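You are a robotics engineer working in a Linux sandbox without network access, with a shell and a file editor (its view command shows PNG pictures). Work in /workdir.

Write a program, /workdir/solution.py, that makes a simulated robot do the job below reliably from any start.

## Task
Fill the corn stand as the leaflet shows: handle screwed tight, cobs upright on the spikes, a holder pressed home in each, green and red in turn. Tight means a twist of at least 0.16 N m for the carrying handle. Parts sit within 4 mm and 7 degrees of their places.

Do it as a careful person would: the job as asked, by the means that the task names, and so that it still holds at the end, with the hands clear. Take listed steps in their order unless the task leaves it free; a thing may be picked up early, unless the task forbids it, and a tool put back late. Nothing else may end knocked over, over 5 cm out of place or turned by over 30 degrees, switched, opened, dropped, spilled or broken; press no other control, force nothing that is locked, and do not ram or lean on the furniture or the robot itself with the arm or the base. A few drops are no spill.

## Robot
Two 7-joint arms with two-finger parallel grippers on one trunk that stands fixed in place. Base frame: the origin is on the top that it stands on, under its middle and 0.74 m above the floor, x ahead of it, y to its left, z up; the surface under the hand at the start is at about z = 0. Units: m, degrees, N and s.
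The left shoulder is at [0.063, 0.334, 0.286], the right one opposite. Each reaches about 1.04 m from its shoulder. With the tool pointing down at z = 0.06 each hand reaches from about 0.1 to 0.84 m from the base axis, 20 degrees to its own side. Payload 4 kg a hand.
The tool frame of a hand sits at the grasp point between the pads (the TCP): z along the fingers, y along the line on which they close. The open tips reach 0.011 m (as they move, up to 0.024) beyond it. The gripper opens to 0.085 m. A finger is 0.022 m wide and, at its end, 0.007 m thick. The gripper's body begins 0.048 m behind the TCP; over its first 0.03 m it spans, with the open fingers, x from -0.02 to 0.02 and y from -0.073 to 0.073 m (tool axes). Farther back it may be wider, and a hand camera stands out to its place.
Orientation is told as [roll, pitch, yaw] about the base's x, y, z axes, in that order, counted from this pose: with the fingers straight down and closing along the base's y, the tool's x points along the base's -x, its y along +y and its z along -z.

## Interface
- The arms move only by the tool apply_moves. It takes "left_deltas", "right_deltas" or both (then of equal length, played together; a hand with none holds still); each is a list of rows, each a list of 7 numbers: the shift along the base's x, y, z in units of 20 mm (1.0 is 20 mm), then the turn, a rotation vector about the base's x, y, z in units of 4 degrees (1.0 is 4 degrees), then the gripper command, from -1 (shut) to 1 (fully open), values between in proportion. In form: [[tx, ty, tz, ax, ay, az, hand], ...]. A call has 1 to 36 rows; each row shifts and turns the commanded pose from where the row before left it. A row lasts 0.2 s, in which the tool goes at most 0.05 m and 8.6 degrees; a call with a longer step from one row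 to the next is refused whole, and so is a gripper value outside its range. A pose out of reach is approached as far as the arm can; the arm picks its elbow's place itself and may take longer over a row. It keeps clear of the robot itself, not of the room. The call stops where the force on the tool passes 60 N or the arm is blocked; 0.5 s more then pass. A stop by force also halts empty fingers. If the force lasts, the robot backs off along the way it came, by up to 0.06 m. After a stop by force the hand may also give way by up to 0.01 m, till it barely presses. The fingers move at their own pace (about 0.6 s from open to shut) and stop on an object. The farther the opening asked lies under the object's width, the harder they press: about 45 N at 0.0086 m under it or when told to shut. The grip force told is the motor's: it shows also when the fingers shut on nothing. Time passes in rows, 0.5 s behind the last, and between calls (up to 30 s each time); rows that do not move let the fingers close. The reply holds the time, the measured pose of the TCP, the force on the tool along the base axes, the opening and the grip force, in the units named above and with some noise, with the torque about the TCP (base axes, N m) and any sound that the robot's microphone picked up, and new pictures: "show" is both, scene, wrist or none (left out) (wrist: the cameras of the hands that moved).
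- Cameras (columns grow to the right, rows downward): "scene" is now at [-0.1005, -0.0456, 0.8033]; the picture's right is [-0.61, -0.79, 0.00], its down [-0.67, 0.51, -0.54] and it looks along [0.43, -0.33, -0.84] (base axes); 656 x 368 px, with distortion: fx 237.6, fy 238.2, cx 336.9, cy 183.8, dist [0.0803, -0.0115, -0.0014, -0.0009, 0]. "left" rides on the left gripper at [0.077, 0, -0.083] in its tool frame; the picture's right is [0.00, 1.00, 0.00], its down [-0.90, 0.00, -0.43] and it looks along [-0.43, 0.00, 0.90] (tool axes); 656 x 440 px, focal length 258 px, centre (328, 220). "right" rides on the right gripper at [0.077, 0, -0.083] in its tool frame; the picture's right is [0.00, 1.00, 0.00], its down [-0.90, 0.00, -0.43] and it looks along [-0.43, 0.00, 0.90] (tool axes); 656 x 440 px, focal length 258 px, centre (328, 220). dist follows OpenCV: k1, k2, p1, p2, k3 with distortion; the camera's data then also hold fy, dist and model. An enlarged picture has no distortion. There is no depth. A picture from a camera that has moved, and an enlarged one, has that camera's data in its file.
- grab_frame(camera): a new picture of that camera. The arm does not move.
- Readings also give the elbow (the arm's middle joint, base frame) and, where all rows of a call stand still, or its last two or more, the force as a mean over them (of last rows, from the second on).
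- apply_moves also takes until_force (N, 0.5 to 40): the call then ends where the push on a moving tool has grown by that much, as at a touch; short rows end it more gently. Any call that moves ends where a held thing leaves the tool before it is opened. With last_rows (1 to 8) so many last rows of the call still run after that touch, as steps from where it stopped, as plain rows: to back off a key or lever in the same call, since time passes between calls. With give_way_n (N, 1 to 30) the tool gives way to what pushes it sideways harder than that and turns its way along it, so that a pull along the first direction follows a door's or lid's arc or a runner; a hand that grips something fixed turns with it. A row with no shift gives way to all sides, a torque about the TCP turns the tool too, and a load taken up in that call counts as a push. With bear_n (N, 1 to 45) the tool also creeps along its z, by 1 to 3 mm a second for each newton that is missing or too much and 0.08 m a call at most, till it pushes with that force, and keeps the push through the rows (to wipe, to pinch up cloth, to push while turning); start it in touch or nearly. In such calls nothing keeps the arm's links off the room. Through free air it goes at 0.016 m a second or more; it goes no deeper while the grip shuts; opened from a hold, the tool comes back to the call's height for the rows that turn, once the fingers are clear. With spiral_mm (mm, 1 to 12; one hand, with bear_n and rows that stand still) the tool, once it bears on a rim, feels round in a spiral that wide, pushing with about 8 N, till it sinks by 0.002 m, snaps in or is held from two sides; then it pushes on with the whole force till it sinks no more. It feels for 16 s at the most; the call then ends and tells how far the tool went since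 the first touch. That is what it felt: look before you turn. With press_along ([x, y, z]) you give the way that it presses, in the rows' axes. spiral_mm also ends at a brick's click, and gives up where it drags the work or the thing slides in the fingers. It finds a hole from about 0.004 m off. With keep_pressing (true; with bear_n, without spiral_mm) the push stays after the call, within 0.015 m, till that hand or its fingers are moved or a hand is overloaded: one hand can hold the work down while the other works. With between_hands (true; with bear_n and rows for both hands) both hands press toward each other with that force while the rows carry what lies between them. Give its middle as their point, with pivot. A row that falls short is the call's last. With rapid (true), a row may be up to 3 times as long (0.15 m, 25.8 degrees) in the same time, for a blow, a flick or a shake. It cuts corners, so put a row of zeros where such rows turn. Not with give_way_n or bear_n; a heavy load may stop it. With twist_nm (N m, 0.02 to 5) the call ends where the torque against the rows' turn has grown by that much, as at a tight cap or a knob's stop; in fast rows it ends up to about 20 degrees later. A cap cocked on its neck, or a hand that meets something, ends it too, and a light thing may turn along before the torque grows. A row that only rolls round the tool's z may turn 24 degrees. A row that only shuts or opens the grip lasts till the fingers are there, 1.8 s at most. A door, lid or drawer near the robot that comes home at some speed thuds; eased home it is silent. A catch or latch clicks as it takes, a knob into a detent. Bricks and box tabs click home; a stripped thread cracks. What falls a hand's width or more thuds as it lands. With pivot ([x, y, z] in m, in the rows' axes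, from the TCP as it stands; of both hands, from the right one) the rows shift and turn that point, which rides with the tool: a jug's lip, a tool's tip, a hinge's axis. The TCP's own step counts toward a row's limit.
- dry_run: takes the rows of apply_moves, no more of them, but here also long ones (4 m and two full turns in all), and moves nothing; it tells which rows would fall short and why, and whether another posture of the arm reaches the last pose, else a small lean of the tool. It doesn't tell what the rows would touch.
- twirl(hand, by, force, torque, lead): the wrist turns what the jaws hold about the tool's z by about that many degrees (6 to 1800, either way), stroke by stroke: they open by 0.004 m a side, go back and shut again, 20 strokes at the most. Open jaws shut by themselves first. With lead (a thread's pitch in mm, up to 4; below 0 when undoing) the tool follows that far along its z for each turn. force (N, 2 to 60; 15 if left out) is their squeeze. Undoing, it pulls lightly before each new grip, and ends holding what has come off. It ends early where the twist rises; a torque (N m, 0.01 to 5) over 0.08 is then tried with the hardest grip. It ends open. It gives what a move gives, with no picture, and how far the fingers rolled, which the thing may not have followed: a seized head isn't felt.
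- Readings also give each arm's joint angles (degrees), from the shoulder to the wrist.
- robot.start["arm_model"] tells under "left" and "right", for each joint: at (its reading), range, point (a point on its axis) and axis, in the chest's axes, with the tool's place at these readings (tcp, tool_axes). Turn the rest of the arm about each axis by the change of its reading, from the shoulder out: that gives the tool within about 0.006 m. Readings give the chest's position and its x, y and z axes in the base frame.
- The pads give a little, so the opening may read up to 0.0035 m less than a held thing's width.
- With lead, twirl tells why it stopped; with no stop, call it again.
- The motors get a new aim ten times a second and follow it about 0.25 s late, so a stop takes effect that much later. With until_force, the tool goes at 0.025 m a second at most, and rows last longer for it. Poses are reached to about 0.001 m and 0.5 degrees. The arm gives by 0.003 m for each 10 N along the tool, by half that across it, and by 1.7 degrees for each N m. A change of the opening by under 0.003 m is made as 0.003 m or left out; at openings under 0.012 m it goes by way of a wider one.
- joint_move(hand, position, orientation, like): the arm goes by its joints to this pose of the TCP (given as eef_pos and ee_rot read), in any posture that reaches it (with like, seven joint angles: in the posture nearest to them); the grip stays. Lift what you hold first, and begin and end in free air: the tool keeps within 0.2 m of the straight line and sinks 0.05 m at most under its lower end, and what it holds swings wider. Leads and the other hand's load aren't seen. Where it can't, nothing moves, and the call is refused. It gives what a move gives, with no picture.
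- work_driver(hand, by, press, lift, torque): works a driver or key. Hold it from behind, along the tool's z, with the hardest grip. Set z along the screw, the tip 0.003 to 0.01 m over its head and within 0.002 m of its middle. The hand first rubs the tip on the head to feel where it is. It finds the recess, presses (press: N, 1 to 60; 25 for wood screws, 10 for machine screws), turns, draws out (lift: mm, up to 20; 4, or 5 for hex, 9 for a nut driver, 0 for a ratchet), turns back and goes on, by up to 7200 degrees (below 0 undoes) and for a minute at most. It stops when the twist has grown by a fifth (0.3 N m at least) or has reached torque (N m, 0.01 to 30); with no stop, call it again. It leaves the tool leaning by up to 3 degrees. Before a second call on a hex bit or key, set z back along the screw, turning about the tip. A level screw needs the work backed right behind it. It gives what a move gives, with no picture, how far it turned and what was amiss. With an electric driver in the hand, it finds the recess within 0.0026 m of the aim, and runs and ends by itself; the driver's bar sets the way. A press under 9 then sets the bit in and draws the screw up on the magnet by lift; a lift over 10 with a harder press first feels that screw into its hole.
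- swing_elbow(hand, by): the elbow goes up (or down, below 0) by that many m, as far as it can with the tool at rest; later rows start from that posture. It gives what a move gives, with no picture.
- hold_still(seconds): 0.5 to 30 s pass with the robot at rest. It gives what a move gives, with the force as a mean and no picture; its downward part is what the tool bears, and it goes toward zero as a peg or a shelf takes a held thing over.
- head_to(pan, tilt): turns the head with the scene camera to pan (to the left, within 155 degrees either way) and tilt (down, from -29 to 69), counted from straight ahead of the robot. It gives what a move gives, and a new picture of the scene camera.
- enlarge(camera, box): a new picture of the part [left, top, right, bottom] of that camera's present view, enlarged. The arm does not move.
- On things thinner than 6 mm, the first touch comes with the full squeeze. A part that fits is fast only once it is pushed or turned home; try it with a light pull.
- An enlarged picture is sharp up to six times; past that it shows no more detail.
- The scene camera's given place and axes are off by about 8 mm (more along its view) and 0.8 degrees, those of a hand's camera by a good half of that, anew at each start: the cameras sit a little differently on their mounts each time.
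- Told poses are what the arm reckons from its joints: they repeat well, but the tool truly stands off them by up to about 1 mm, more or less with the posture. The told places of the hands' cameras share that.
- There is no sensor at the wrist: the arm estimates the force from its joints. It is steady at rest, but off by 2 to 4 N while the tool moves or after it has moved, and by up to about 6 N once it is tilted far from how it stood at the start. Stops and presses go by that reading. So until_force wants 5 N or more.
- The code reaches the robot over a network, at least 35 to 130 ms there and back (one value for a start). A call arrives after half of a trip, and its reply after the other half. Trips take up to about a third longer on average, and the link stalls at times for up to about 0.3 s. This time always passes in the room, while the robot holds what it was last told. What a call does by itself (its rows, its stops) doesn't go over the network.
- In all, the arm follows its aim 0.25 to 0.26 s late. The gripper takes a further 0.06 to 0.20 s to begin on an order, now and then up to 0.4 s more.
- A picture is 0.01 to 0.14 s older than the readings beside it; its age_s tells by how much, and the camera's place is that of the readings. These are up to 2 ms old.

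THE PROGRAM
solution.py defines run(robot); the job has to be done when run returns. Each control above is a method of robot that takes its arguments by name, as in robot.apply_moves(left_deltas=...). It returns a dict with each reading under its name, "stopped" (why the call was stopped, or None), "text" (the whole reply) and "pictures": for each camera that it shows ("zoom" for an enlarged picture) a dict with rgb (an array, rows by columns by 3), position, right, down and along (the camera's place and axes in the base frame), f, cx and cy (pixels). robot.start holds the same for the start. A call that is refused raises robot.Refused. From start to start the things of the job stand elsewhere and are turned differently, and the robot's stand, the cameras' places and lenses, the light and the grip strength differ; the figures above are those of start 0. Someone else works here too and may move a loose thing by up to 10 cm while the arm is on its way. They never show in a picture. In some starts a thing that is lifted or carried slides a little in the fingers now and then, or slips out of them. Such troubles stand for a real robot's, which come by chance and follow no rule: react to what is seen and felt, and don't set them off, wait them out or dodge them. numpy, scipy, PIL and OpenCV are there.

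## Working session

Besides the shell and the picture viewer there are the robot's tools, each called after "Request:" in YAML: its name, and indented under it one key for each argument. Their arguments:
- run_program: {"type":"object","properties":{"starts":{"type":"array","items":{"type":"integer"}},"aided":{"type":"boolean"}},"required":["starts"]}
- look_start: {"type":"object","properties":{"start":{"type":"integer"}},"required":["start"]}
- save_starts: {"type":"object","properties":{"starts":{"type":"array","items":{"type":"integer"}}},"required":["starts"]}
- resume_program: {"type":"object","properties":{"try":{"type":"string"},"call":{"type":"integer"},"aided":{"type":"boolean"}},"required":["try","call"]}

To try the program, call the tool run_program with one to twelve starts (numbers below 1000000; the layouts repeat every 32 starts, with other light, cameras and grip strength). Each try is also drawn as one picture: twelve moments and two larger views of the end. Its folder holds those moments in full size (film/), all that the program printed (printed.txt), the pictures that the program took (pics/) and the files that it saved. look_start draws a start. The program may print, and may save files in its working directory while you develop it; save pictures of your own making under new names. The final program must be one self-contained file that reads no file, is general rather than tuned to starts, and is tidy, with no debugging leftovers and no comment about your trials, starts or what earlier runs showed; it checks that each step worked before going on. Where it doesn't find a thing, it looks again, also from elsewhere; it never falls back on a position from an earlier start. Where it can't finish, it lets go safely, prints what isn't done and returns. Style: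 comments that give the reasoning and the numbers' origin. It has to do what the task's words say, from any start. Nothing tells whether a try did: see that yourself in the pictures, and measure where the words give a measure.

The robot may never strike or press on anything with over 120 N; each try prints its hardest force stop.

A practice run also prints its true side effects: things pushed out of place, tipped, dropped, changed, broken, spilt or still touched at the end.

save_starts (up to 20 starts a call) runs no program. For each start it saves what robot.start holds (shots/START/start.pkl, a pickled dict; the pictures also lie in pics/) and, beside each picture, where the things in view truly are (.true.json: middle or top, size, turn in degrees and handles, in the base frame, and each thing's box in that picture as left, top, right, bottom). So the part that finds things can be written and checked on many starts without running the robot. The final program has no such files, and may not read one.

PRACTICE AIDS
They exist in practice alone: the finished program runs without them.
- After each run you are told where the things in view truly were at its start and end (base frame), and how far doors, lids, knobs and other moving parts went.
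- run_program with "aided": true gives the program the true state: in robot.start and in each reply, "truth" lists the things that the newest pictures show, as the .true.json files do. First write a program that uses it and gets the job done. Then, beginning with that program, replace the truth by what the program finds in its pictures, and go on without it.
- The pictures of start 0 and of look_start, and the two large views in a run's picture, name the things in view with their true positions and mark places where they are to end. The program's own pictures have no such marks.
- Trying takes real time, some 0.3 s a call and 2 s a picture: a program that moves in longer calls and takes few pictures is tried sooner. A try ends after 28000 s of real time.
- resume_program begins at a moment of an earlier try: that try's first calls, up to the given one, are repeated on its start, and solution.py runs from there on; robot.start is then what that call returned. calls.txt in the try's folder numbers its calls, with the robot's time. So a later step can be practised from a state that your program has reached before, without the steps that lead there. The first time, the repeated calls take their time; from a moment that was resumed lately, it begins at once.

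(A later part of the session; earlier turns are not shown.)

Request:
run_program:
  starts: [83,84,85,86,87,88,89,90,91,92]
  aided: true

```text
start 83: the program ran to its end; ended at 2672 s after 1089 calls; force stops 0; side effects: none; picture: runs/033_start83/film.png
truly, at the start (base frame, m): corn stand middle [0.31, -0.37, 0.02], turned -90.0 degrees; corn cob middle [0.202, -0.044, 0.038], turned -88.0 degrees; corn cob middle [0.204, -0.112, 0.038], turned -48.0 degrees; corn cob middle [0.206, -0.18, 0.038], turned -8.0 degrees; corn cob middle [0.284, -0.042, 0.038], turned 32.0 degrees; corn cob middle [0.288, -0.178, 0.038], turned 72.0 degrees; corn cob middle [0.366, -0.04, 0.038], turned 112.0 degrees; corn cob middle [0.368, -0.108, 0.038], turned 152.0 degrees; corn cob middle [0.369, -0.176, 0.038], turned -168.0 degrees; carrying handle middle [0.37, -0.61, 0.101], turned 90.0 degrees; green corn holder middle [0.141, -0.735, 0.01], turned -10.0 degrees; green corn holder middle [0.088, -0.447, 0.01], turned -111.0 degrees; green corn holder middle [0.477, -0.697, 0.01], turned -37.0 degrees; green corn holder middle [0.178, -0.542, 0.01], turned -44.0 degrees; red corn holder middle [0.444, -0.55, 0.01], turned -34.0 degrees; red corn holder middle [0.097, -0.575, 0.01], turned -171.0 degrees
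truly, at the end (base frame, m): corn stand middle [0.31, -0.37, 0.02], turned -90.0 degrees; corn cob middle [0.311, -0.291, 0.042], turned -158.0 degrees; corn cob middle [0.388, -0.369, 0.042], turned -106.0 degrees; corn cob middle [0.366, -0.314, 0.042], turned -52.0 degrees; corn cob middle [0.311, -0.448, 0.042], turned 76.0 degrees; corn cob middle [0.233, -0.37, 0.042], turned 31.0 degrees; corn cob middle [0.256, -0.425, 0.042], turned 117.0 degrees; corn cob middle [0.255, -0.314, 0.042], turned 102.0 degrees; corn cob middle [0.337, -0.353, 0.029], turned -157.0 degrees; carrying handle middle [0.31, -0.37, 0.093], turned 102.0 degrees; green corn holder middle [0.141, -0.735, 0.01], turned -10.0 degrees; green corn holder middle [0.088, -0.447, 0.01], turned -111.0 degrees; green corn holder middle [0.477, -0.697, 0.01], turned -37.0 degrees; green corn holder middle [0.178, -0.542, 0.01], turned -44.0 degrees; red corn holder middle [0.444, -0.55, 0.01], turned -34.0 degrees; red corn holder middle [0.097, -0.575, 0.01], turned -171.0 degrees
inject lift handle
Trouble: the handle part slipped out of the fingers
inject travel cob
Trouble: the cob part slipped out of the fingers
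Trouble: found no grasp
Trouble: found no grasp
Trouble: found no grasp
Trouble: found no grasp
Trouble: found no grasp
Trouble: found no grasp
Trouble: found no grasp
Trouble: found no grasp
inject travel cob
Trouble: the cob part slipped out of the fingers
Trouble: found no grasp
Trouble: found no grasp
Trouble: found no grasp
Trouble: found no grasp
Trouble: found no grasp
Trouble: found no grasp
inject travel red
Trouble: the red part slipped out of the fingers
Trouble: found no grasp
Trouble: found no cob part
Trouble: found no grasp
inject lift red
Trouble: the red part slipped out of the fingers
Trouble: found no grasp
Trouble: found no grasp
Trouble: found no grasp
Trouble: found no cob part
Trouble: found no grasp
Stopped, as a step has failed ten times. Not done: cob part on spike 8, green part on spike 1, red part on spike 2, green part on spike 3, red part on spike 4, green part on spike 5, red part on spike 6, green part on spike 7, red part on spike 8
t 2672 cpu 715 pics 395

start 84: the program ran to its end; ended at 2298 s after 1010 calls; force stops 0; side effects: none; picture: runs/033_start84/film.png
truly, at the start (base frame, m): corn stand middle [0.31, -0.37, 0.02], turned -90.0 degrees; corn cob middle [0.263, -0.042, 0.038], turned -92.0 degrees; corn cob middle [0.26, -0.11, 0.038], turned -52.0 degrees; corn cob middle [0.257, -0.178, 0.038], turned -12.0 degrees; corn cob middle [0.345, -0.045, 0.038], turned 28.0 degrees; corn cob middle [0.339, -0.181, 0.038], turned 68.0 degrees; corn cob middle [0.426, -0.048, 0.038], turned 108.0 degrees; corn cob middle [0.424, -0.116, 0.038], turned 148.0 degrees; corn cob middle [0.421, -0.184, 0.038], turned -172.0 degrees; carrying handle middle [0.412, -0.61, 0.101], turned 91.0 degrees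; green corn holder middle [0.16, -0.317, 0.01], turned -146.0 degrees; green corn holder middle [0.126, -0.755, 0.01], turned -108.0 degrees; green corn holder middle [0.207, -0.759, 0.01], turned 131.0 degrees; green corn holder middle [0.113, -0.619, 0.01], turned -178.0 degrees; red corn holder middle [0.474, -0.294, 0.01], turned 21.0 degrees; red corn holder middle [0.05, -0.529, 0.01], turned 105.0 degrees
truly, at the end (base frame, m): corn stand middle [0.31, -0.37, 0.02], turned -90.0 degrees; corn cob middle [0.31, -0.449, 0.042], turned 174.0 degrees; corn cob middle [0.366, -0.316, 0.042], turned 164.0 degrees; corn cob middle [0.365, -0.426, 0.042], turned -59.0 degrees; corn cob middle [0.255, -0.426, 0.042], turned -32.0 degrees; corn cob middle [0.31, -0.292, 0.042], turned 28.0 degrees; corn cob middle [0.255, -0.315, 0.042], turned 43.0 degrees; corn cob middle [0.389, -0.371, 0.042], turned 168.0 degrees; corn cob middle [0.232, -0.371, 0.042], turned 159.0 degrees; carrying handle middle [0.31, -0.37, 0.093], turned 95.0 degrees; green corn holder middle [0.232, -0.371, 0.085], turned -112.0 degrees; green corn holder middle [0.31, -0.449, 0.085], turned -138.0 degrees; green corn holder middle [0.31, -0.292, 0.085], turned 111.0 degrees; green corn holder middle [0.389, -0.371, 0.085], turned -101.0 degrees; red corn holder middle [0.365, -0.426, 0.085], turned -23.0 degrees; red corn holder middle [0.255, -0.315, 0.085], turned 91.0 degrees
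inject travel cob
Trouble: the cob part slipped out of the fingers
inject travel cob
Trouble: the cob part slipped out of the fingers
Trouble: the fingers shut on nothing
inject travel red
Trouble: the red part slipped out of the fingers
Trouble: the red part slipped out of the fingers
inject travel red
Trouble: the red part slipped out of the fingers
inject seat red
Trouble: the red part slipped out of the fingers
Trouble: the red part doesn't go into its seat
Trouble: the red part slipped out of the fingers
Trouble: found no grasp
Trouble: found no grasp
Trouble: found no grasp
Trouble: found no grasp
Trouble: found no grasp
Trouble: found no grasp
Trouble: found no grasp
Trouble: found no grasp
Trouble: found no grasp
Stopped, as a step has failed ten times. Not done: red part on spike 6
t 2298 cpu 400 pics 256

start 85: the program ran to its end; ended at 2017 s after 871 calls; force stops 0; side effects: none; picture: runs/033_start85/film.png
truly, at the start (base frame, m): corn stand middle [0.31, -0.57, 0.02], turned -90.0 degrees; corn cob middle [0.259, -0.239, 0.038], turned -90.0 degrees; corn cob middle [0.259, -0.307, 0.038], turned -50.0 degrees; corn cob middle [0.26, -0.375, 0.038], turned -10.0 degrees; corn cob middle [0.341, -0.239, 0.038], turned 30.0 degrees; corn cob middle [0.342, -0.375, 0.038], turned 70.0 degrees; corn cob middle [0.423, -0.238, 0.038], turned 110.0 degrees; corn cob middle [0.423, -0.306, 0.038], turned 150.0 degrees; corn cob middle [0.424, -0.374, 0.038], turned -170.0 degrees; carrying handle middle [0.37, -0.81, 0.101], turned 90.0 degrees; green corn holder middle [0.312, -0.975, 0.01], turned -13.0 degrees; green corn holder middle [0.461, -0.629, 0.01], turned 66.0 degrees; green corn holder middle [0.464, -0.841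, 0.01], turned 166.0 degrees; green corn holder middle [0.086, -0.8, 0.01], turned -114.0 degrees; red corn holder middle [0.181, -0.81, 0.01], turned 130.0 degrees; red corn holder middle [0.455, -0.729, 0.01], turned -49.0 degrees
truly, at the end (base frame, m): corn stand middle [0.31, -0.57, 0.02], turned -90.0 degrees; corn cob middle [0.364, -0.515, 0.042], turned -124.0 degrees; corn cob middle [0.387, -0.571, 0.042], turned -79.0 degrees; corn cob middle [0.364, -0.626, 0.042], turned 44.0 degrees; corn cob middle [0.254, -0.625, 0.042], turned 60.0 degrees; corn cob middle [0.309, -0.648, 0.042], turned -177.0 degrees; corn cob middle [0.231, -0.57, 0.042], turned 40.0 degrees; corn cob middle [0.309, -0.492, 0.042], turned 145.0 degrees; corn cob middle [0.254, -0.515, 0.042], turned 145.0 degrees; carrying handle middle [0.31, -0.57, 0.093], turned 104.0 degrees; green corn holder middle [0.387, -0.571, 0.085], turned -119.0 degrees; green corn holder middle [0.309, -0.492, 0.086], turned 71.0 degrees; green corn holder middle [0.309, -0.649, 0.085], turned -103.0 degrees; green corn holder middle [0.231, -0.57, 0.085], turned -104.0 degrees; red corn holder middle [0.254, -0.515, 0.085], turned 61.0 degrees; red corn holder middle [0.254, -0.625, 0.085], turned -173.0 degrees
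inject travel handle
Trouble: the handle part slipped out of the fingers
inject travel cob
Trouble: the cob part slipped out of the fingers
inject travel cob
Trouble: the cob part slipped out of the fingers
inject lift cob
Trouble: the cob part slipped out of the fingers
inject travel cob
Trouble: the cob part slipped out of the fingers
inject travel red
Trouble: the red part slipped out of the fingers
inject lift red
Trouble: the red part slipped out of the fingers
inject travel green
Trouble: the green part slipped out of the fingers
Done: the handle is tight, and all cobs and holders show in their places.
t 2016 cpu 357 pics 181

start 86: the program ran to its end; ended at 2037 s after 880 calls; force stops 0; side effects: none; picture: runs/033_start86/film.png
truly, at the start (base frame, m): corn stand middle [0.31, -0.37, 0.02], turned -90.0 degrees; corn cob middle [0.239, -0.054, 0.038], turned -85.0 degrees; corn cob middle [0.244, -0.122, 0.038], turned -45.0 degrees; corn cob middle [0.25, -0.189, 0.038], turned -5.0 degrees; corn cob middle [0.32, -0.047, 0.038], turned 35.0 degrees; corn cob middle [0.331, -0.183, 0.038], turned 75.0 degrees; corn cob middle [0.402, -0.04, 0.038], turned 115.0 degrees; corn cob middle [0.408, -0.108, 0.038], turned 155.0 degrees; corn cob middle [0.413, -0.176, 0.038], turned -165.0 degrees; carrying handle middle [0.37, -0.61, 0.101], turned 90.0 degrees; green corn holder middle [0.371, -0.753, 0.01], turned -134.0 degrees; green corn holder middle [0.467, -0.337, 0.01], turned -166.0 degrees; green corn holder middle [0.118, -0.56, 0.01], turned -77.0 degrees; green corn holder middle [0.156, -0.466, 0.01], turned -110.0 degrees; red corn holder middle [0.149, -0.65, 0.01], turned -129.0 degrees; red corn holder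 middle [0.472, -0.466, 0.01], turned 171.0 degrees
truly, at the end (base frame, m): corn stand middle [0.31, -0.37, 0.02], turned -90.0 degrees; corn cob middle [0.232, -0.371, 0.042], turned 85.0 degrees; corn cob middle [0.256, -0.316, 0.042], turned -95.0 degrees; corn cob middle [0.366, -0.426, 0.042], turned 24.0 degrees; corn cob middle [0.388, -0.371, 0.042], turned 84.0 degrees; corn cob middle [0.31, -0.293, 0.042], turned 130.0 degrees; corn cob middle [0.255, -0.426, 0.042], turned -138.0 degrees; corn cob middle [0.31, -0.449, 0.042], turned 66.0 degrees; corn cob middle [0.366, -0.316, 0.042], turned 180.0 degrees; carrying handle middle [0.31, -0.37, 0.093], turned 102.0 degrees; green corn holder middle [0.232, -0.371, 0.085], turned -121.0 degrees; green corn holder middle [0.31, -0.293, 0.085], turned -44.0 degrees; green corn holder middle [0.388, -0.371, 0.085], turned -91.0 degrees; green corn holder middle [0.31, -0.449, 0.085], turned -132.0 degrees; red corn holder middle [0.256, -0.316, 0.085], turned 31.0 degrees; red corn holder middle [0.255, -0.426, 0.085], turned -154.0 degrees
inject travel cob
Trouble: the cob part slipped out of the fingers
Trouble: the arm fell short
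inject travel cob
Trouble: the cob part slipped out of the fingers
inject lift cob
Trouble: the cob part slipped out of the fingers
inject travel green
Trouble: the green part slipped out of the fingers
Trouble: the cob part slipped out of the fingers
inject seat cob
Trouble: the cob part slipped out of the fingers
inject travel red
Trouble: the red part slipped out of the fingers
inject lift green
Trouble: the green part slipped out of the fingers
inject seat red
Trouble: the red part slipped out of the fingers
inject travel red
Trouble: the red part slipped out of the fingers
Done: the handle is tight, and all cobs and holders show in their places.
t 2037 cpu 402 pics 204

start 87: the program ran to its end; ended at 258 s after 92 calls; force stops 0; side effects: none; picture: runs/033_start87/film.png
truly, at the start (base frame, m): corn stand middle [0.31, -0.37, 0.02], turned -90.0 degrees; corn cob middle [0.201, -0.044, 0.038], turned -90.0 degrees; corn cob middle [0.202, -0.112, 0.038], turned -50.0 degrees; corn cob middle [0.202, -0.18, 0.038], turned -10.0 degrees; corn cob middle [0.283, -0.043, 0.038], turned 30.0 degrees; corn cob middle [0.284, -0.179, 0.038], turned 70.0 degrees; corn cob middle [0.365, -0.043, 0.038], turned 110.0 degrees; corn cob middle [0.366, -0.111, 0.038], turned 150.0 degrees; corn cob middle [0.366, -0.179, 0.038], turned -170.0 degrees; carrying handle middle [0.37, -0.61, 0.101], turned 90.0 degrees; green corn holder middle [0.439, -0.707, 0.01], turned -177.0 degrees; red corn holder middle [0.125, -0.708, 0.01], turned 164.0 degrees; red corn holder middle [0.432, -0.529, 0.01], turned 83.0 degrees; red corn holder middle [0.34, -0.5, 0.01], turned 76.0 degrees; holder block middle [0.315, -0.61, 0.018], turned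 -90.0 degrees; pickle slice middle [0.45, 0.074, 0.008], turned 173.0 degrees
truly, at the end (base frame, m): corn stand middle [0.31, -0.37, 0.02], turned -90.0 degrees; corn cob middle [0.201, -0.044, 0.038], turned -90.0 degrees; corn cob middle [0.202, -0.112, 0.038], turned -50.0 degrees; corn cob middle [0.202, -0.18, 0.038], turned -10.0 degrees; corn cob middle [0.283, -0.043, 0.038], turned 30.0 degrees; corn cob middle [0.284, -0.179, 0.038], turned 70.0 degrees; corn cob middle [0.365, -0.043, 0.038], turned 110.0 degrees; corn cob middle [0.366, -0.111, 0.038], turned 150.0 degrees; corn cob middle [0.366, -0.179, 0.038], turned -170.0 degrees; carrying handle middle [0.372, -0.541, 0.101], turned 92.0 degrees; green corn holder middle [0.15, -0.446, 0.01], turned -43.0 degrees; green corn holder middle [0.122, -0.592, 0.01], turned -154.0 degrees; green corn holder middle [0.193, -0.624, 0.01], turned -71.0 degrees; red corn holder middle [0.125, -0.708, 0.01], turned 164.0 degrees; red corn holder middle [0.204, -0.526, 0.01], turned -62.0 degrees; red corn holder middle [0.432, -0.529, 0.01], turned 83.0 degrees
inject travel handle
Trouble: the handle part slipped out of the fingers
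Trouble: no clear way for the arm
Trouble: no clear way for the arm
Trouble: no clear way for the arm
Trouble: no clear way for the arm
Trouble: no clear way for the arm
Trouble: no clear way for the arm
Trouble: no clear way for the arm
Trouble: no clear way for the arm
Trouble: no clear way for the arm
Stopped, as a step has failed ten times. Not done: handle, cob part on spike 1, cob part on spike 2, cob part on spike 3, cob part on spike 4, cob part on spike 5, cob part on spike 6, cob part on spike 7, cob part on spike 8, green part on spike 1, red part on spike 2, green part on spike 3, red part on spike 4, green part on spike 5, red part on spike 6, green part on spike 7, red part on spike 8
t 258 cpu 91 pics 28

start 88: the program ran to its end; ended at 2449 s after 1034 calls; force stops 0; side effects: none; picture: runs/033_start88/film.png
truly, at the start (base frame, m): corn stand middle [0.273, -0.369, 0.02], turned -90.0 degrees; corn cob middle [0.219, -0.048, 0.038], turned -87.0 degrees; corn cob middle [0.223, -0.116, 0.038], turned -47.0 degrees; corn cob middle [0.226, -0.184, 0.038], turned -7.0 degrees; corn cob middle [0.301, -0.044, 0.038], turned 33.0 degrees; corn cob middle [0.308, -0.18, 0.038], turned 73.0 degrees; corn cob middle [0.383, -0.04, 0.038], turned 113.0 degrees; corn cob middle [0.386, -0.108, 0.038], turned 153.0 degrees; corn cob middle [0.39, -0.176, 0.038], turned -167.0 degrees; carrying handle middle [0.38, -0.605, 0.101], turned 85.0 degrees; green corn holder middle [0.114, -0.66, 0.01], turned -136.0 degrees; green corn holder middle [0.428, -0.42, 0.01], turned 164.0 degrees; green corn holder middle [0.137, -0.733, 0.01], turned 142.0 degrees; green corn holder middle [0.476, -0.622, 0.01], turned -35.0 degrees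; red corn holder middle [0.453, -0.298, 0.01], turned -151.0 degrees; red corn holder middle [0.489, -0.375, 0.01], turned -7.0 degrees
truly, at the end (base frame, m): corn stand middle [0.272, -0.369, 0.02], turned -90.0 degrees; corn cob middle [0.35, -0.368, 0.042], turned -146.0 degrees; corn cob middle [0.272, -0.448, 0.042], turned 148.0 degrees; corn cob middle [0.272, -0.291, 0.042], turned 8.0 degrees; corn cob middle [0.217, -0.425, 0.042], turned 3.0 degrees; corn cob middle [0.328, -0.313, 0.042], turned -37.0 degrees; corn cob middle [0.327, -0.425, 0.042], turned -5.0 degrees; corn cob middle [0.217, -0.314, 0.042], turned 73.0 degrees; corn cob middle [0.194, -0.369, 0.042], turned 167.0 degrees; carrying handle middle [0.272, -0.369, 0.093], turned 159.0 degrees; green corn holder middle [0.194, -0.369, 0.086], turned 72.0 degrees; green corn holder middle [0.272, -0.291, 0.085], turned 101.0 degrees; green corn holder middle [0.272, -0.448, 0.085], turned -117.0 degrees; green corn holder middle [0.35, -0.368, 0.085], turned 92.0 degrees; red corn holder middle [0.217, -0.425, 0.085], turned -159.0 degrees; red corn holder middle [0.327, -0.425, 0.085], turned -122.0 degrees
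inject travel handle
Trouble: the handle part slipped out of the fingers
inject lift cob
Trouble: the cob part slipped out of the fingers
inject travel cob
Trouble: the cob part slipped out of the fingers
inject travel cob
Trouble: the cob part slipped out of the fingers
Trouble: the cob part slipped out of the fingers
inject travel cob
Trouble: the cob part slipped out of the fingers
inject travel cob
Trouble: the cob part slipped out of the fingers
inject travel red
Trouble: the red part slipped out of the fingers
inject travel green
Trouble: the green part slipped out of the fingers
inject travel green
Trouble: the green part slipped out of the fingers
inject travel green
Trouble: the green part slipped out of the fingers
Done: the handle is tight, and all cobs and holders show in their places.
t 2449 cpu 425 pics 229

start 89: the program ran to its end; ended at 1984 s after 843 calls; force stops 0; side effects: none; picture: runs/033_start89/film.png
truly, at the start (base frame, m): corn stand middle [0.363, -0.569, 0.02], turned 177.0 degrees; corn cob middle [0.243, -0.25, 0.038], turned -92.0 degrees; corn cob middle [0.24, -0.318, 0.038], turned -52.0 degrees; corn cob middle [0.238, -0.386, 0.038], turned -12.0 degrees; corn cob middle [0.325, -0.254, 0.038], turned 28.0 degrees; corn cob middle [0.32, -0.389, 0.038], turned 68.0 degrees; corn cob middle [0.407, -0.257, 0.038], turned 108.0 degrees; corn cob middle [0.404, -0.325, 0.038], turned 148.0 degrees; corn cob middle [0.401, -0.393, 0.038], turned -172.0 degrees; carrying handle middle [0.37, -0.81, 0.101], turned 90.0 degrees; green corn holder middle [0.366, -0.701, 0.01], turned 63.0 degrees; green corn holder middle [0.215, -0.817, 0.01], turned -155.0 degrees; green corn holder middle [0.471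, -0.753, 0.01], turned -36.0 degrees; green corn holder middle [0.103, -0.902, 0.01], turned -132.0 degrees; red corn holder middle [0.419, -0.778, 0.01], turned 109.0 degrees; red corn holder middle [0.362, -0.984, 0.01], turned -76.0 degrees
truly, at the end (base frame, m): corn stand middle [0.364, -0.569, 0.02], turned 177.0 degrees; corn cob middle [0.369, -0.491, 0.042], turned 23.0 degrees; corn cob middle [0.442, -0.573, 0.042], turned 2.0 degrees; corn cob middle [0.423, -0.517, 0.042], turned 43.0 degrees; corn cob middle [0.287, -0.565, 0.042], turned 97.0 degrees; corn cob middle [0.312, -0.511, 0.042], turned -22.0 degrees; corn cob middle [0.306, -0.621, 0.042], turned 17.0 degrees; corn cob middle [0.36, -0.647, 0.042], turned 145.0 degrees; corn cob middle [0.416, -0.628, 0.042], turned 143.0 degrees; carrying handle middle [0.364, -0.569, 0.093], turned 102.0 degrees; green corn holder middle [0.36, -0.647, 0.085], turned -139.0 degrees; green corn holder middle [0.286, -0.565, 0.085], turned -169.0 degrees; green corn holder middle [0.369, -0.491, 0.085], turned 77.0 degrees; green corn holder middle [0.442, -0.573, 0.085], turned -104.0 degrees; red corn holder middle [0.306, -0.621, 0.085], turned 175.0 degrees; red corn holder middle [0.312, -0.511, 0.085], turned -141.0 degrees
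inject travel handle
Trouble: the handle part slipped out of the fingers
inject travel cob
Trouble: the cob part slipped out of the fingers
inject travel green
Trouble: the green part slipped out of the fingers
inject seat green
Trouble: the green part slipped out of the fingers
inject travel green
Trouble: the green part slipped out of the fingers
inject lift green
Trouble: the green part slipped out of the fingers
Trouble: the green part doesn't go into its seat
Done: the handle is tight, and all cobs and holders show in their places.
t 1984 cpu 378 pics 182

start 90: the program ran to its end; ended at 908 s after 299 calls; force stops 0; side effects: none; picture: runs/033_start90/film.png
truly, at the start (base frame, m): corn stand middle [0.31, -0.37, 0.02], turned -90.0 degrees; corn cob middle [0.281, -0.04, 0.038], turned -93.0 degrees; corn cob middle [0.278, -0.108, 0.038], turned -53.0 degrees; corn cob middle [0.274, -0.176, 0.038], turned -13.0 degrees; corn cob middle [0.363, -0.044, 0.038], turned 27.0 degrees; corn cob middle [0.356, -0.18, 0.038], turned 67.0 degrees; corn cob middle [0.445, -0.048, 0.038], turned 107.0 degrees; corn cob middle [0.441, -0.116, 0.038], turned 147.0 degrees; corn cob middle [0.438, -0.184, 0.038], turned -173.0 degrees; carrying handle middle [0.37, -0.61, 0.101], turned 90.0 degrees; green corn holder middle [0.436, -0.58, 0.01], turned 109.0 degrees; green corn holder middle [0.114, -0.422, 0.01], turned 176.0 degrees; green corn holder middle [0.508, -0.634, 0.01], turned 153.0 degrees; green corn holder middle [0.465, -0.494, 0.01], turned -49.0 degrees; red corn holder middle [0.16, -0.534, 0.01], turned -27.0 degrees; red corn holder middle [0.06, -0.506, 0.01], turned 135.0 degrees
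truly, at the end (base frame, m): corn stand middle [0.31, -0.37, 0.02], turned -90.0 degrees; corn cob middle [0.281, -0.04, 0.038], turned -93.0 degrees; corn cob middle [0.278, -0.108, 0.038], turned -53.0 degrees; corn cob middle [0.274, -0.176, 0.038], turned -13.0 degrees; corn cob middle [0.363, -0.044, 0.038], turned 27.0 degrees; corn cob middle [0.356, -0.18, 0.038], turned 67.0 degrees; corn cob middle [0.445, -0.048, 0.038], turned 107.0 degrees; corn cob middle [0.441, -0.116, 0.038], turned 147.0 degrees; corn cob middle [0.438, -0.184, 0.038], turned -173.0 degrees; carrying handle middle [0.292, -0.406, 0.022], turned 30.0 degrees; green corn holder middle [0.436, -0.58, 0.01], turned 109.0 degrees; green corn holder middle [0.465, -0.494, 0.01], turned -49.0 degrees; red corn holder middle [0.16, -0.534, 0.01], turned -27.0 degrees; red corn holder middle [0.06, -0.506, 0.01], turned 135.0 degrees; red corn holder middle [0.265, -0.761, 0.01], turned 123.0 degrees; red corn holder middle [0.174, -0.633, 0.01], turned -94.0 degrees
inject travel handle
Trouble: the handle part slipped out of the fingers
Trouble: found no grasp
Trouble: found no grasp
Trouble: found no grasp
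Trouble: found no grasp
Trouble: found no grasp
Trouble: found no grasp
Trouble: found no grasp
Trouble: found no grasp
Trouble: found no grasp
Stopped, as a step has failed ten times. Not done: handle, cob part on spike 1, cob part on spike 2, cob part on spike 3, cob part on spike 4, cob part on spike 5, cob part on spike 6, cob part on spike 7, cob part on spike 8, green part on spike 1, red part on spike 2, green part on spike 3, red part on spike 4, green part on spike 5, red part on spike 6, green part on spike 7, red part on spike 8
t 908 cpu 430 pics 127

start 91: the program ran to its end; ended at 1695 s after 722 calls; force stops 0; side effects: none; picture: runs/033_start91/film.png
truly, at the start (base frame, m): corn stand middle [0.328, -0.585, 0.02], turned -91.0 degrees; corn cob middle [0.199, -0.253, 0.038], turned -89.0 degrees; corn cob middle [0.201, -0.321, 0.038], turned -49.0 degrees; corn cob middle [0.203, -0.389, 0.038], turned -9.0 degrees; corn cob middle [0.281, -0.251, 0.038], turned 31.0 degrees; corn cob middle [0.285, -0.387, 0.038], turned 71.0 degrees; corn cob middle [0.363, -0.248, 0.038], turned 111.0 degrees; corn cob middle [0.365, -0.316, 0.038], turned 151.0 degrees; corn cob middle [0.367, -0.384, 0.038], turned -169.0 degrees; carrying handle middle [0.37, -0.81, 0.101], turned 90.0 degrees; green corn holder middle [0.185, -0.775, 0.01], turned 113.0 degrees; green corn holder middle [0.305, -0.962, 0.01], turned 4.0 degrees; green corn holder middle [0.454, -0.853, 0.01], turned -94.0 degrees; green corn holder middle [0.438, -0.778, 0.01], turned 154.0 degrees; red corn holder middle [0.475, -0.528, 0.01], turned 52.0 degrees; red corn holder middle [0.357, -0.967, 0.01], turned 133.0 degrees
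truly, at the end (base frame, m): corn stand middle [0.328, -0.585, 0.02], turned -91.0 degrees; corn cob middle [0.385, -0.531, 0.042], turned -124.0 degrees; corn cob middle [0.383, -0.642, 0.042], turned 61.0 degrees; corn cob middle [0.406, -0.586, 0.042], turned -23.0 degrees; corn cob middle [0.326, -0.663, 0.042], turned 32.0 degrees; corn cob middle [0.33, -0.506, 0.042], turned 132.0 degrees; corn cob middle [0.273, -0.529, 0.042], turned 51.0 degrees; corn cob middle [0.272, -0.64, 0.042], turned 156.0 degrees; corn cob middle [0.25, -0.584, 0.042], turned -173.0 degrees; carrying handle middle [0.328, -0.585, 0.093], turned 122.0 degrees; green corn holder middle [0.406, -0.586, 0.085], turned 95.0 degrees; green corn holder middle [0.326, -0.663, 0.085], turned 59.0 degrees; green corn holder middle [0.33, -0.506, 0.085], turned 71.0 degrees; green corn holder middle [0.25, -0.584, 0.085], turned -179.0 degrees; red corn holder middle [0.273, -0.529, 0.085], turned -141.0 degrees; red corn holder middle [0.383, -0.642, 0.085], turned -139.0 degrees
inject seat handle
Trouble: the handle part slipped out of the fingers
inject travel cob
Trouble: the cob part slipped out of the fingers
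Trouble: the cob part slipped out of the fingers
inject seat cob
Trouble: the cob part slipped out of the fingers
inject travel red
Trouble: the red part slipped out of the fingers
Done: the handle is tight, and all cobs and holders show in their places.
t 1694 cpu 259 pics 139

start 92: the program ran to its end; ended at 1810 s after 723 calls; force stops 0; side effects: none; picture: runs/033_start92/film.png
truly, at the start (base frame, m): corn stand middle [0.31, -0.57, 0.02], turned -90.0 degrees; corn cob middle [0.226, -0.25, 0.038], turned -93.0 degrees; corn cob middle [0.222, -0.318, 0.038], turned -53.0 degrees; corn cob middle [0.219, -0.385, 0.038], turned -13.0 degrees; corn cob middle [0.308, -0.254, 0.038], turned 27.0 degrees; corn cob middle [0.301, -0.389, 0.038], turned 67.0 degrees; corn cob middle [0.39, -0.258, 0.038], turned 107.0 degrees; corn cob middle [0.386, -0.326, 0.038], turned 147.0 degrees; corn cob middle [0.383, -0.393, 0.038], turned -173.0 degrees; carrying handle middle [0.37, -0.81, 0.101], turned 90.0 degrees; green corn holder middle [0.477, -0.503, 0.01], turned 0.0 degrees; green corn holder middle [0.473, -0.63, 0.01], turned -117.0 degrees; green corn holder middle [0.459, -0.783, 0.01], turned 82.0 degrees; green corn holder middle [0.111, -0.875, 0.01], turned -131.0 degrees; red corn holder middle [0.186, -0.904, 0.01], turned -64.0 degrees; red corn holder middle [0.116, -0.705, 0.01], turned -177.0 degrees
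truly, at the end (base frame, m): corn stand middle [0.314, -0.581, 0.02], turned -91.0 degrees; corn cob middle [0.258, -0.635, 0.042], turned 151.0 degrees; corn cob middle [0.371, -0.528, 0.042], turned -44.0 degrees; corn cob middle [0.312, -0.66, 0.042], turned 1.0 degrees; corn cob middle [0.316, -0.503, 0.042], turned 52.0 degrees; corn cob middle [0.237, -0.447, 0.021], turned 80.0 degrees; corn cob middle [0.26, -0.525, 0.042], turned 75.0 degrees; corn cob middle [0.393, -0.584, 0.042], turned 132.0 degrees; corn cob middle [0.237, -0.579, 0.042], turned 180.0 degrees; carrying handle middle [0.314, -0.581, 0.093], turned 66.0 degrees; green corn holder middle [0.477, -0.503, 0.01], turned 0.0 degrees; green corn holder middle [0.473, -0.63, 0.01], turned -117.0 degrees; green corn holder middle [0.111, -0.875, 0.01], turned -131.0 degrees; red corn holder middle [0.186, -0.904, 0.01], turned -64.0 degrees; red corn holder middle [0.149, -0.52, 0.01], turned -112.0 degrees; red corn holder middle [0.116, -0.705, 0.01], turned -177.0 degrees
inject travel cob
Trouble: the cob part slipped out of the fingers
inject travel cob
Trouble: the cob part slipped out of the fingers
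inject travel cob
Trouble: the cob part slipped out of the fingers
inject lift cob
Trouble: the cob part slipped out of the fingers
inject travel cob
Trouble: the cob part slipped out of the fingers
Trouble: found no grasp
Trouble: the cob part can't be taken as planned
inject travel cob
Trouble: the cob part slipped out of the fingers
Trouble: found no grasp
Trouble: found no grasp
Trouble: found no grasp
Trouble: found no grasp
Trouble: found no grasp
Trouble: found no grasp
Trouble: found no grasp
Trouble: found no grasp
Trouble: found no grasp
Trouble: found no grasp
Stopped, as a step has failed ten times. Not done: cob part on spike 8, green part on spike 1, red part on spike 2, green part on spike 3, red part on spike 4, green part on spike 5, red part on spike 6, green part on spike 7, red part on spike 8
t 1810 cpu 556 pics 225
```

```bash
cd /workdir && ls && wc -l src/*.py && cat src/a_head.py
```

```text
dev
mk.sh
pics
runs
shots
solution.py
src
start0
stats.py
  290 src/a_head.py
  180 src/b_arm.py
  254 src/c_camera.py
  393 src/d_room.py
  296 src/e_plan.py
  529 src/f_job.py
 1942 total
"""Fill the corn stand: screw in the handle, set eight cobs on the spikes, press a holder into each.

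The right arm does all the work, seen through its own hand camera; the left one is parked.

1. Survey the top, calibrate the hand camera on the stand's spikes, and map the parts and what
   the arm must keep off (walls, leaflets, tray, block).
2. Move each part in the same way: look, plan grasp and seat together, look again from just over
   it, lift, measure how it sits in the fingers and where the seat is, press it in, look at the
   result. A part that is lost or has moved is searched for and taken again.
3. Holders lie on their sides. They are taken with the hand leaning one way and pressed in with
   it leaning the other way; one that lies awkwardly is first laid down on a free spot.

Units are m, degrees and N. A pose is a 4 x 4 matrix in the base frame.
"""
import itertools
from collections import namedtuple
from contextlib import suppress
from dataclasses import dataclass, replace
from functools import cached_property, lru_cache

import cv2
import numpy as np
from scipy import ndimage
from scipy.optimize import least_squares
from scipy.spatial.transform import Rotation

# ---------------------------------------------------------------------------------------------
# The kit. Its sizes are measured in enlarged pictures. Each part is a body of revolution, given
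# as (radius, height over its foot); a holder's foot is the underside of its flange.
# ---------------------------------------------------------------------------------------------
HOLDER_SHAPE = ((0.0108, 0.0), (0.0108, 0.003), (0.0066, 0.005), (0.0078, 0.012),
                (0.0078, 0.029), (0.0035, 0.0343))
SHAPES = {
    "handle": ((0.011, 0.0), (0.011, 0.013), (0.006, 0.019), (0.006, 0.113), (0.009, 0.113),
               (0.0157, 0.121), (0.0157, 0.146), (0.009, 0.153)),
    "cob": ((0.0225, 0.0), (0.0198, 0.0667), (0.0122, 0.068)),
    "green": HOLDER_SHAPE,
    "red": HOLDER_SHAPE,
}
COLOURS = ("green", "red")
CORE_RADIUS, COB_HEIGHT = SHAPES["cob"][-1]     # the core is the pale disc round a cob's bore
PIN_LENGTH = 0.016
PLATE_TOP, RIM_INSIDE = 0.008, 0.1072
SPIKE_RING, SPIKE_TOP = 0.078, 0.039
THREAD_START, THREAD_END, THREAD_PITCH_MM = 0.021, 0.016, 1.25   # heights of the handle's foot
BLOCK_PEG = np.array([0.055, 0.0, 0.024])       # the handle waits on it; from the block's middle
BLOCK_HOLES = np.array([(x, 0.045 * y, 0.024) for x in (-0.01, -0.06) for y in np.arange(-1.5, 2)])
BELLY = {"handle": 0.1335, "cob": 0.034, "green": 0.017, "red": 0.017}  # middle of the body
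LYING_SLOPE = {"handle": 2.0, "cob": -2.0, "green": -7.0, "red": -7.0}   # from foot to top

# The larger things are rectangles of these half sizes, grown by a radius, with the heights of
# their edges and floors. A leaflet stands at 60 degrees, hence its slant.
Form = namedtuple("Form", "half radius height floor slant", defaults=[0.0])
FORMS = {
    "stand": Form((0.0, 0.0), 0.110, 0.014, PLATE_TOP),
    "tray": Form((0.110, 0.082), 0.025, 0.014, 0.004),
    "block": Form((0.085, 0.095), 0.0, 0.024, 0.024),
    "leaflet": Form((0.001, 0.210), 0.0, 0.260, 0.0, slant=0.577),
}

EX, EY, UP = np.eye(3)
STILL = np.zeros(3)
TOOL_DOWN = np.diag([-1.0, 1.0, -1.0])      # the tool's axes at roll = pitch = yaw = 0


class Trouble(Exception):
    """A step did not work; the caller looks again and retries."""


class Rethink(Trouble):
    """A closer look has spoilt the plan, but nothing was touched and the map is sound."""


def needed(result, what):
    if not result:
        raise Trouble("found no " + what)
    return result


# ---------------------------------------------------------------------------------------------
# Geometry
# ---------------------------------------------------------------------------------------------
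def norm(v):
    return np.linalg.norm(v, axis=-1)


def unit(v):
    return v / np.maximum(norm(v), 1e-12)[..., None]


def heading(degrees):
    a = np.radians(degrees)
    return np.stack([np.cos(a), np.sin(a), np.zeros_like(a)], axis=-1)


def bearing(v):
    return np.degrees(np.arctan2(v[..., 1], v[..., 0]))


def wrap(degrees, period=360.0):
    return (degrees + period / 2) % period - period / 2


def angle_between(a, b):
    return np.degrees(np.arccos(np.clip(a @ b, -1.0, 1.0)))


def turn(axis, degrees):
    return cv2.Rodrigues(np.asarray(axis, float) * np.radians(degrees))[0]


def at_height(point, z):
    return np.array([point[0], point[1], z])


def make_pose(rotation, position):
    pose = np.eye(4)
    pose[:3, :3], pose[:3, 3] = rotation, position
    return pose


def turn_about(point, rotation, shift):
    """The motion that turns things about a point and shifts them."""
    return make_pose(rotation, point + shift - rotation @ point)


def transform(pose, points):
    return points @ pose[:3, :3].T + pose[:3, 3]


def shifted(pose, offset):
    return make_pose(pose[:3, :3], pose[:3, 3] + offset)


def difference(a, b):
    """The shift and the rotation vector (degrees) that lead from pose a to pose b."""
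    rotation = Rotation.from_matrix(b[:3, :3] @ a[:3, :3].T)
    return b[:3, 3] - a[:3, 3], rotation.as_rotvec(degrees=True)


def leaning(camera_side, lean=0.0):
    """Tool axes with the camera toward that bearing and the fingers swung up toward it by lean."""
    return turn(UP, camera_side + 180.0) @ turn(EY, lean) @ TOOL_DOWN


def square_to(axis):
    """Two directions that are square to an axis and to each other."""
    u = unit(np.cross(axis, EX if abs(axis[0]) < 0.7 else EY))
    return np.array([u, np.cross(axis, u)])


def rings(shape, foot, axis, count=24):
    """Points round each circle of a body of revolution: (circles, count, 3)."""
    spokes = heading(np.arange(count) * 360.0 / count)[:, :2] @ square_to(axis)
    return np.array([foot + height * axis + radius * spokes for radius, height in shape])


@dataclass(eq=False)
class Part:
    kind: str
    foot: np.ndarray
    axis: np.ndarray            # from the foot to the top
    match: float = 0.0          # how well its outline fitted the picture, 0 to 1
    examined: bool = False      # whether it was seen from close by, and from several sides

    @property
    def shape(self):
        return SHAPES[self.kind]

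    @property
    def top(self):
        return self.foot + self.shape[-1][1] * self.axis

    @property
    def middle(self):
        return (self.foot + self.top) / 2

    @property
    def belly(self):
        return self.foot + BELLY[self.kind] * self.axis

    @property
    def lowest(self):
        return self.surface()[..., 2].min()

    @property
    def nose(self):
        """The end that meets the seat first."""
        return self.foot - (PIN_LENGTH if self.kind in COLOURS else 0.0) * self.axis

    @property
    def radius(self):
        return max(radius for radius, _ in self.shape)

    @property
    def upright(self):
        return self.axis[2] > 0.8

    def moved(self, pose):
        return replace(self, foot=transform(pose, self.foot), axis=pose[:3, :3] @ self.axis)

    def either_way(self):
        """The part and, if it lies, the one turned end for end that may be mistaken for it."""
        turned = self.moved(turn_about(self.belly, turn(UP, 180), np.zeros(3)))
        return [self] if self.upright else [self, turned]

    def surface(self):
        return rings(self.shape, self.foot, self.axis)

    def points(self):
        radii, heights = np.transpose(self.shape)
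        levels = np.linspace(0.0, heights[-1], 8)
        shape = zip(np.interp(levels, heights, radii), levels)
        return np.vstack([rings(shape, self.foot, self.axis, 12).reshape(-1, 3), self.nose])

    def prism(self):
        span = self.top - self.nose
        height = max(self.top[2], self.foot[2]) + self.radius * norm(self.axis[:2])
        return prism((self.top + self.nose) / 2, height, self.radius,
                     (norm(span[:2]) / 2, 0.0), bearing(span))


@dataclass(eq=False)
class Slab:
    """The stand, the cobs' tray, the handle's block or a leaflet."""
    kind: str
    pose: np.ndarray
    match: float = 0.0

    @property
    def middle(self):
        return self.pose[:3, 3]

    def moved(self, pose):
        return replace(self, pose=pose @ self.pose)

    def surface(self):
        form = FORMS[self.kind]
        spokes = heading(np.arange(1.5, 360.0, 3.0))
        edge = np.sign(spokes) * (*form.half, 0.0) + form.radius * spokes
        return transform(self.pose, np.array([edge, edge + form.height * (UP + form.slant * EX)]))

    def prisms(self):
        """Its floor, and its rim of 4 mm."""
        form, yaw = FORMS[self.kind], bearing(self.pose[:3, 0])
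        return [prism(self.middle, form.floor, form.radius, form.half, yaw),
                prism(self.middle, form.height, form.radius, form.half, yaw, wall=0.004)]

    def covers(self, point):
        return footprint_distance(self.prisms()[0], point).item() < 0


def resting(kind, point, floor, direction=None):
    """A part on a floor with its thickest stretch over a point: upright, or lying toward direction."""
    if direction is None:
        return Part(kind, at_height(point, floor), UP)
    axis = turn(np.cross(heading(direction), UP), LYING_SLOPE[kind]) @ heading(direction)
    return Part(kind, at_height(point - BELLY[kind] * axis, floor + SHAPES[kind][0][0]), axis)


def prism(centre, height, radius=0.0, half=(0.0, 0.0), yaw=0.0, slant=0.0, wall=np.inf):
    """An obstacle that stands on the top: a rectangle grown by a radius, up to a height.

    It leans along its first axis by slant for each unit of height, and is hollow behind its wall.
    """
    return np.array([centre[0], centre[1], *heading(yaw)[:2], *half, radius, slant, wall, height])


def footprint_distance(prisms, points):
    """Signed level distance of each point from each prism's outline: (prisms, points)."""
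    x, y, cos, sin, half_u, half_v, radius, slant, wall, _ = np.atleast_2d(prisms).T[:, :, None]
    px, py, pz = np.reshape(points, (-1, 3)).T
    u = np.abs((px - x) * cos + (py - y) * sin - slant * pz) - half_u
    v = np.abs((py - y) * cos - (px - x) * sin) - half_v
    outside = corner_distance(u, v) - radius
    return np.maximum(outside, -outside - wall)


def prism_distance(prisms, points):
    """Signed distance of each point from each prism: (prisms, points)."""
    above = np.reshape(points, (-1, 3))[:, 2] - np.atleast_2d(prisms)[:, -1:]
    return corner_distance(footprint_distance(prisms, points), above)


def corner_distance(u, v):
    """Signed distance from the quadrant in which u and v are both negative."""
    outside = np.sqrt(np.maximum(u, 0) ** 2 + np.maximum(v, 0) ** 2)
    return outside + np.minimum(np.maximum(u, v), 0)
```

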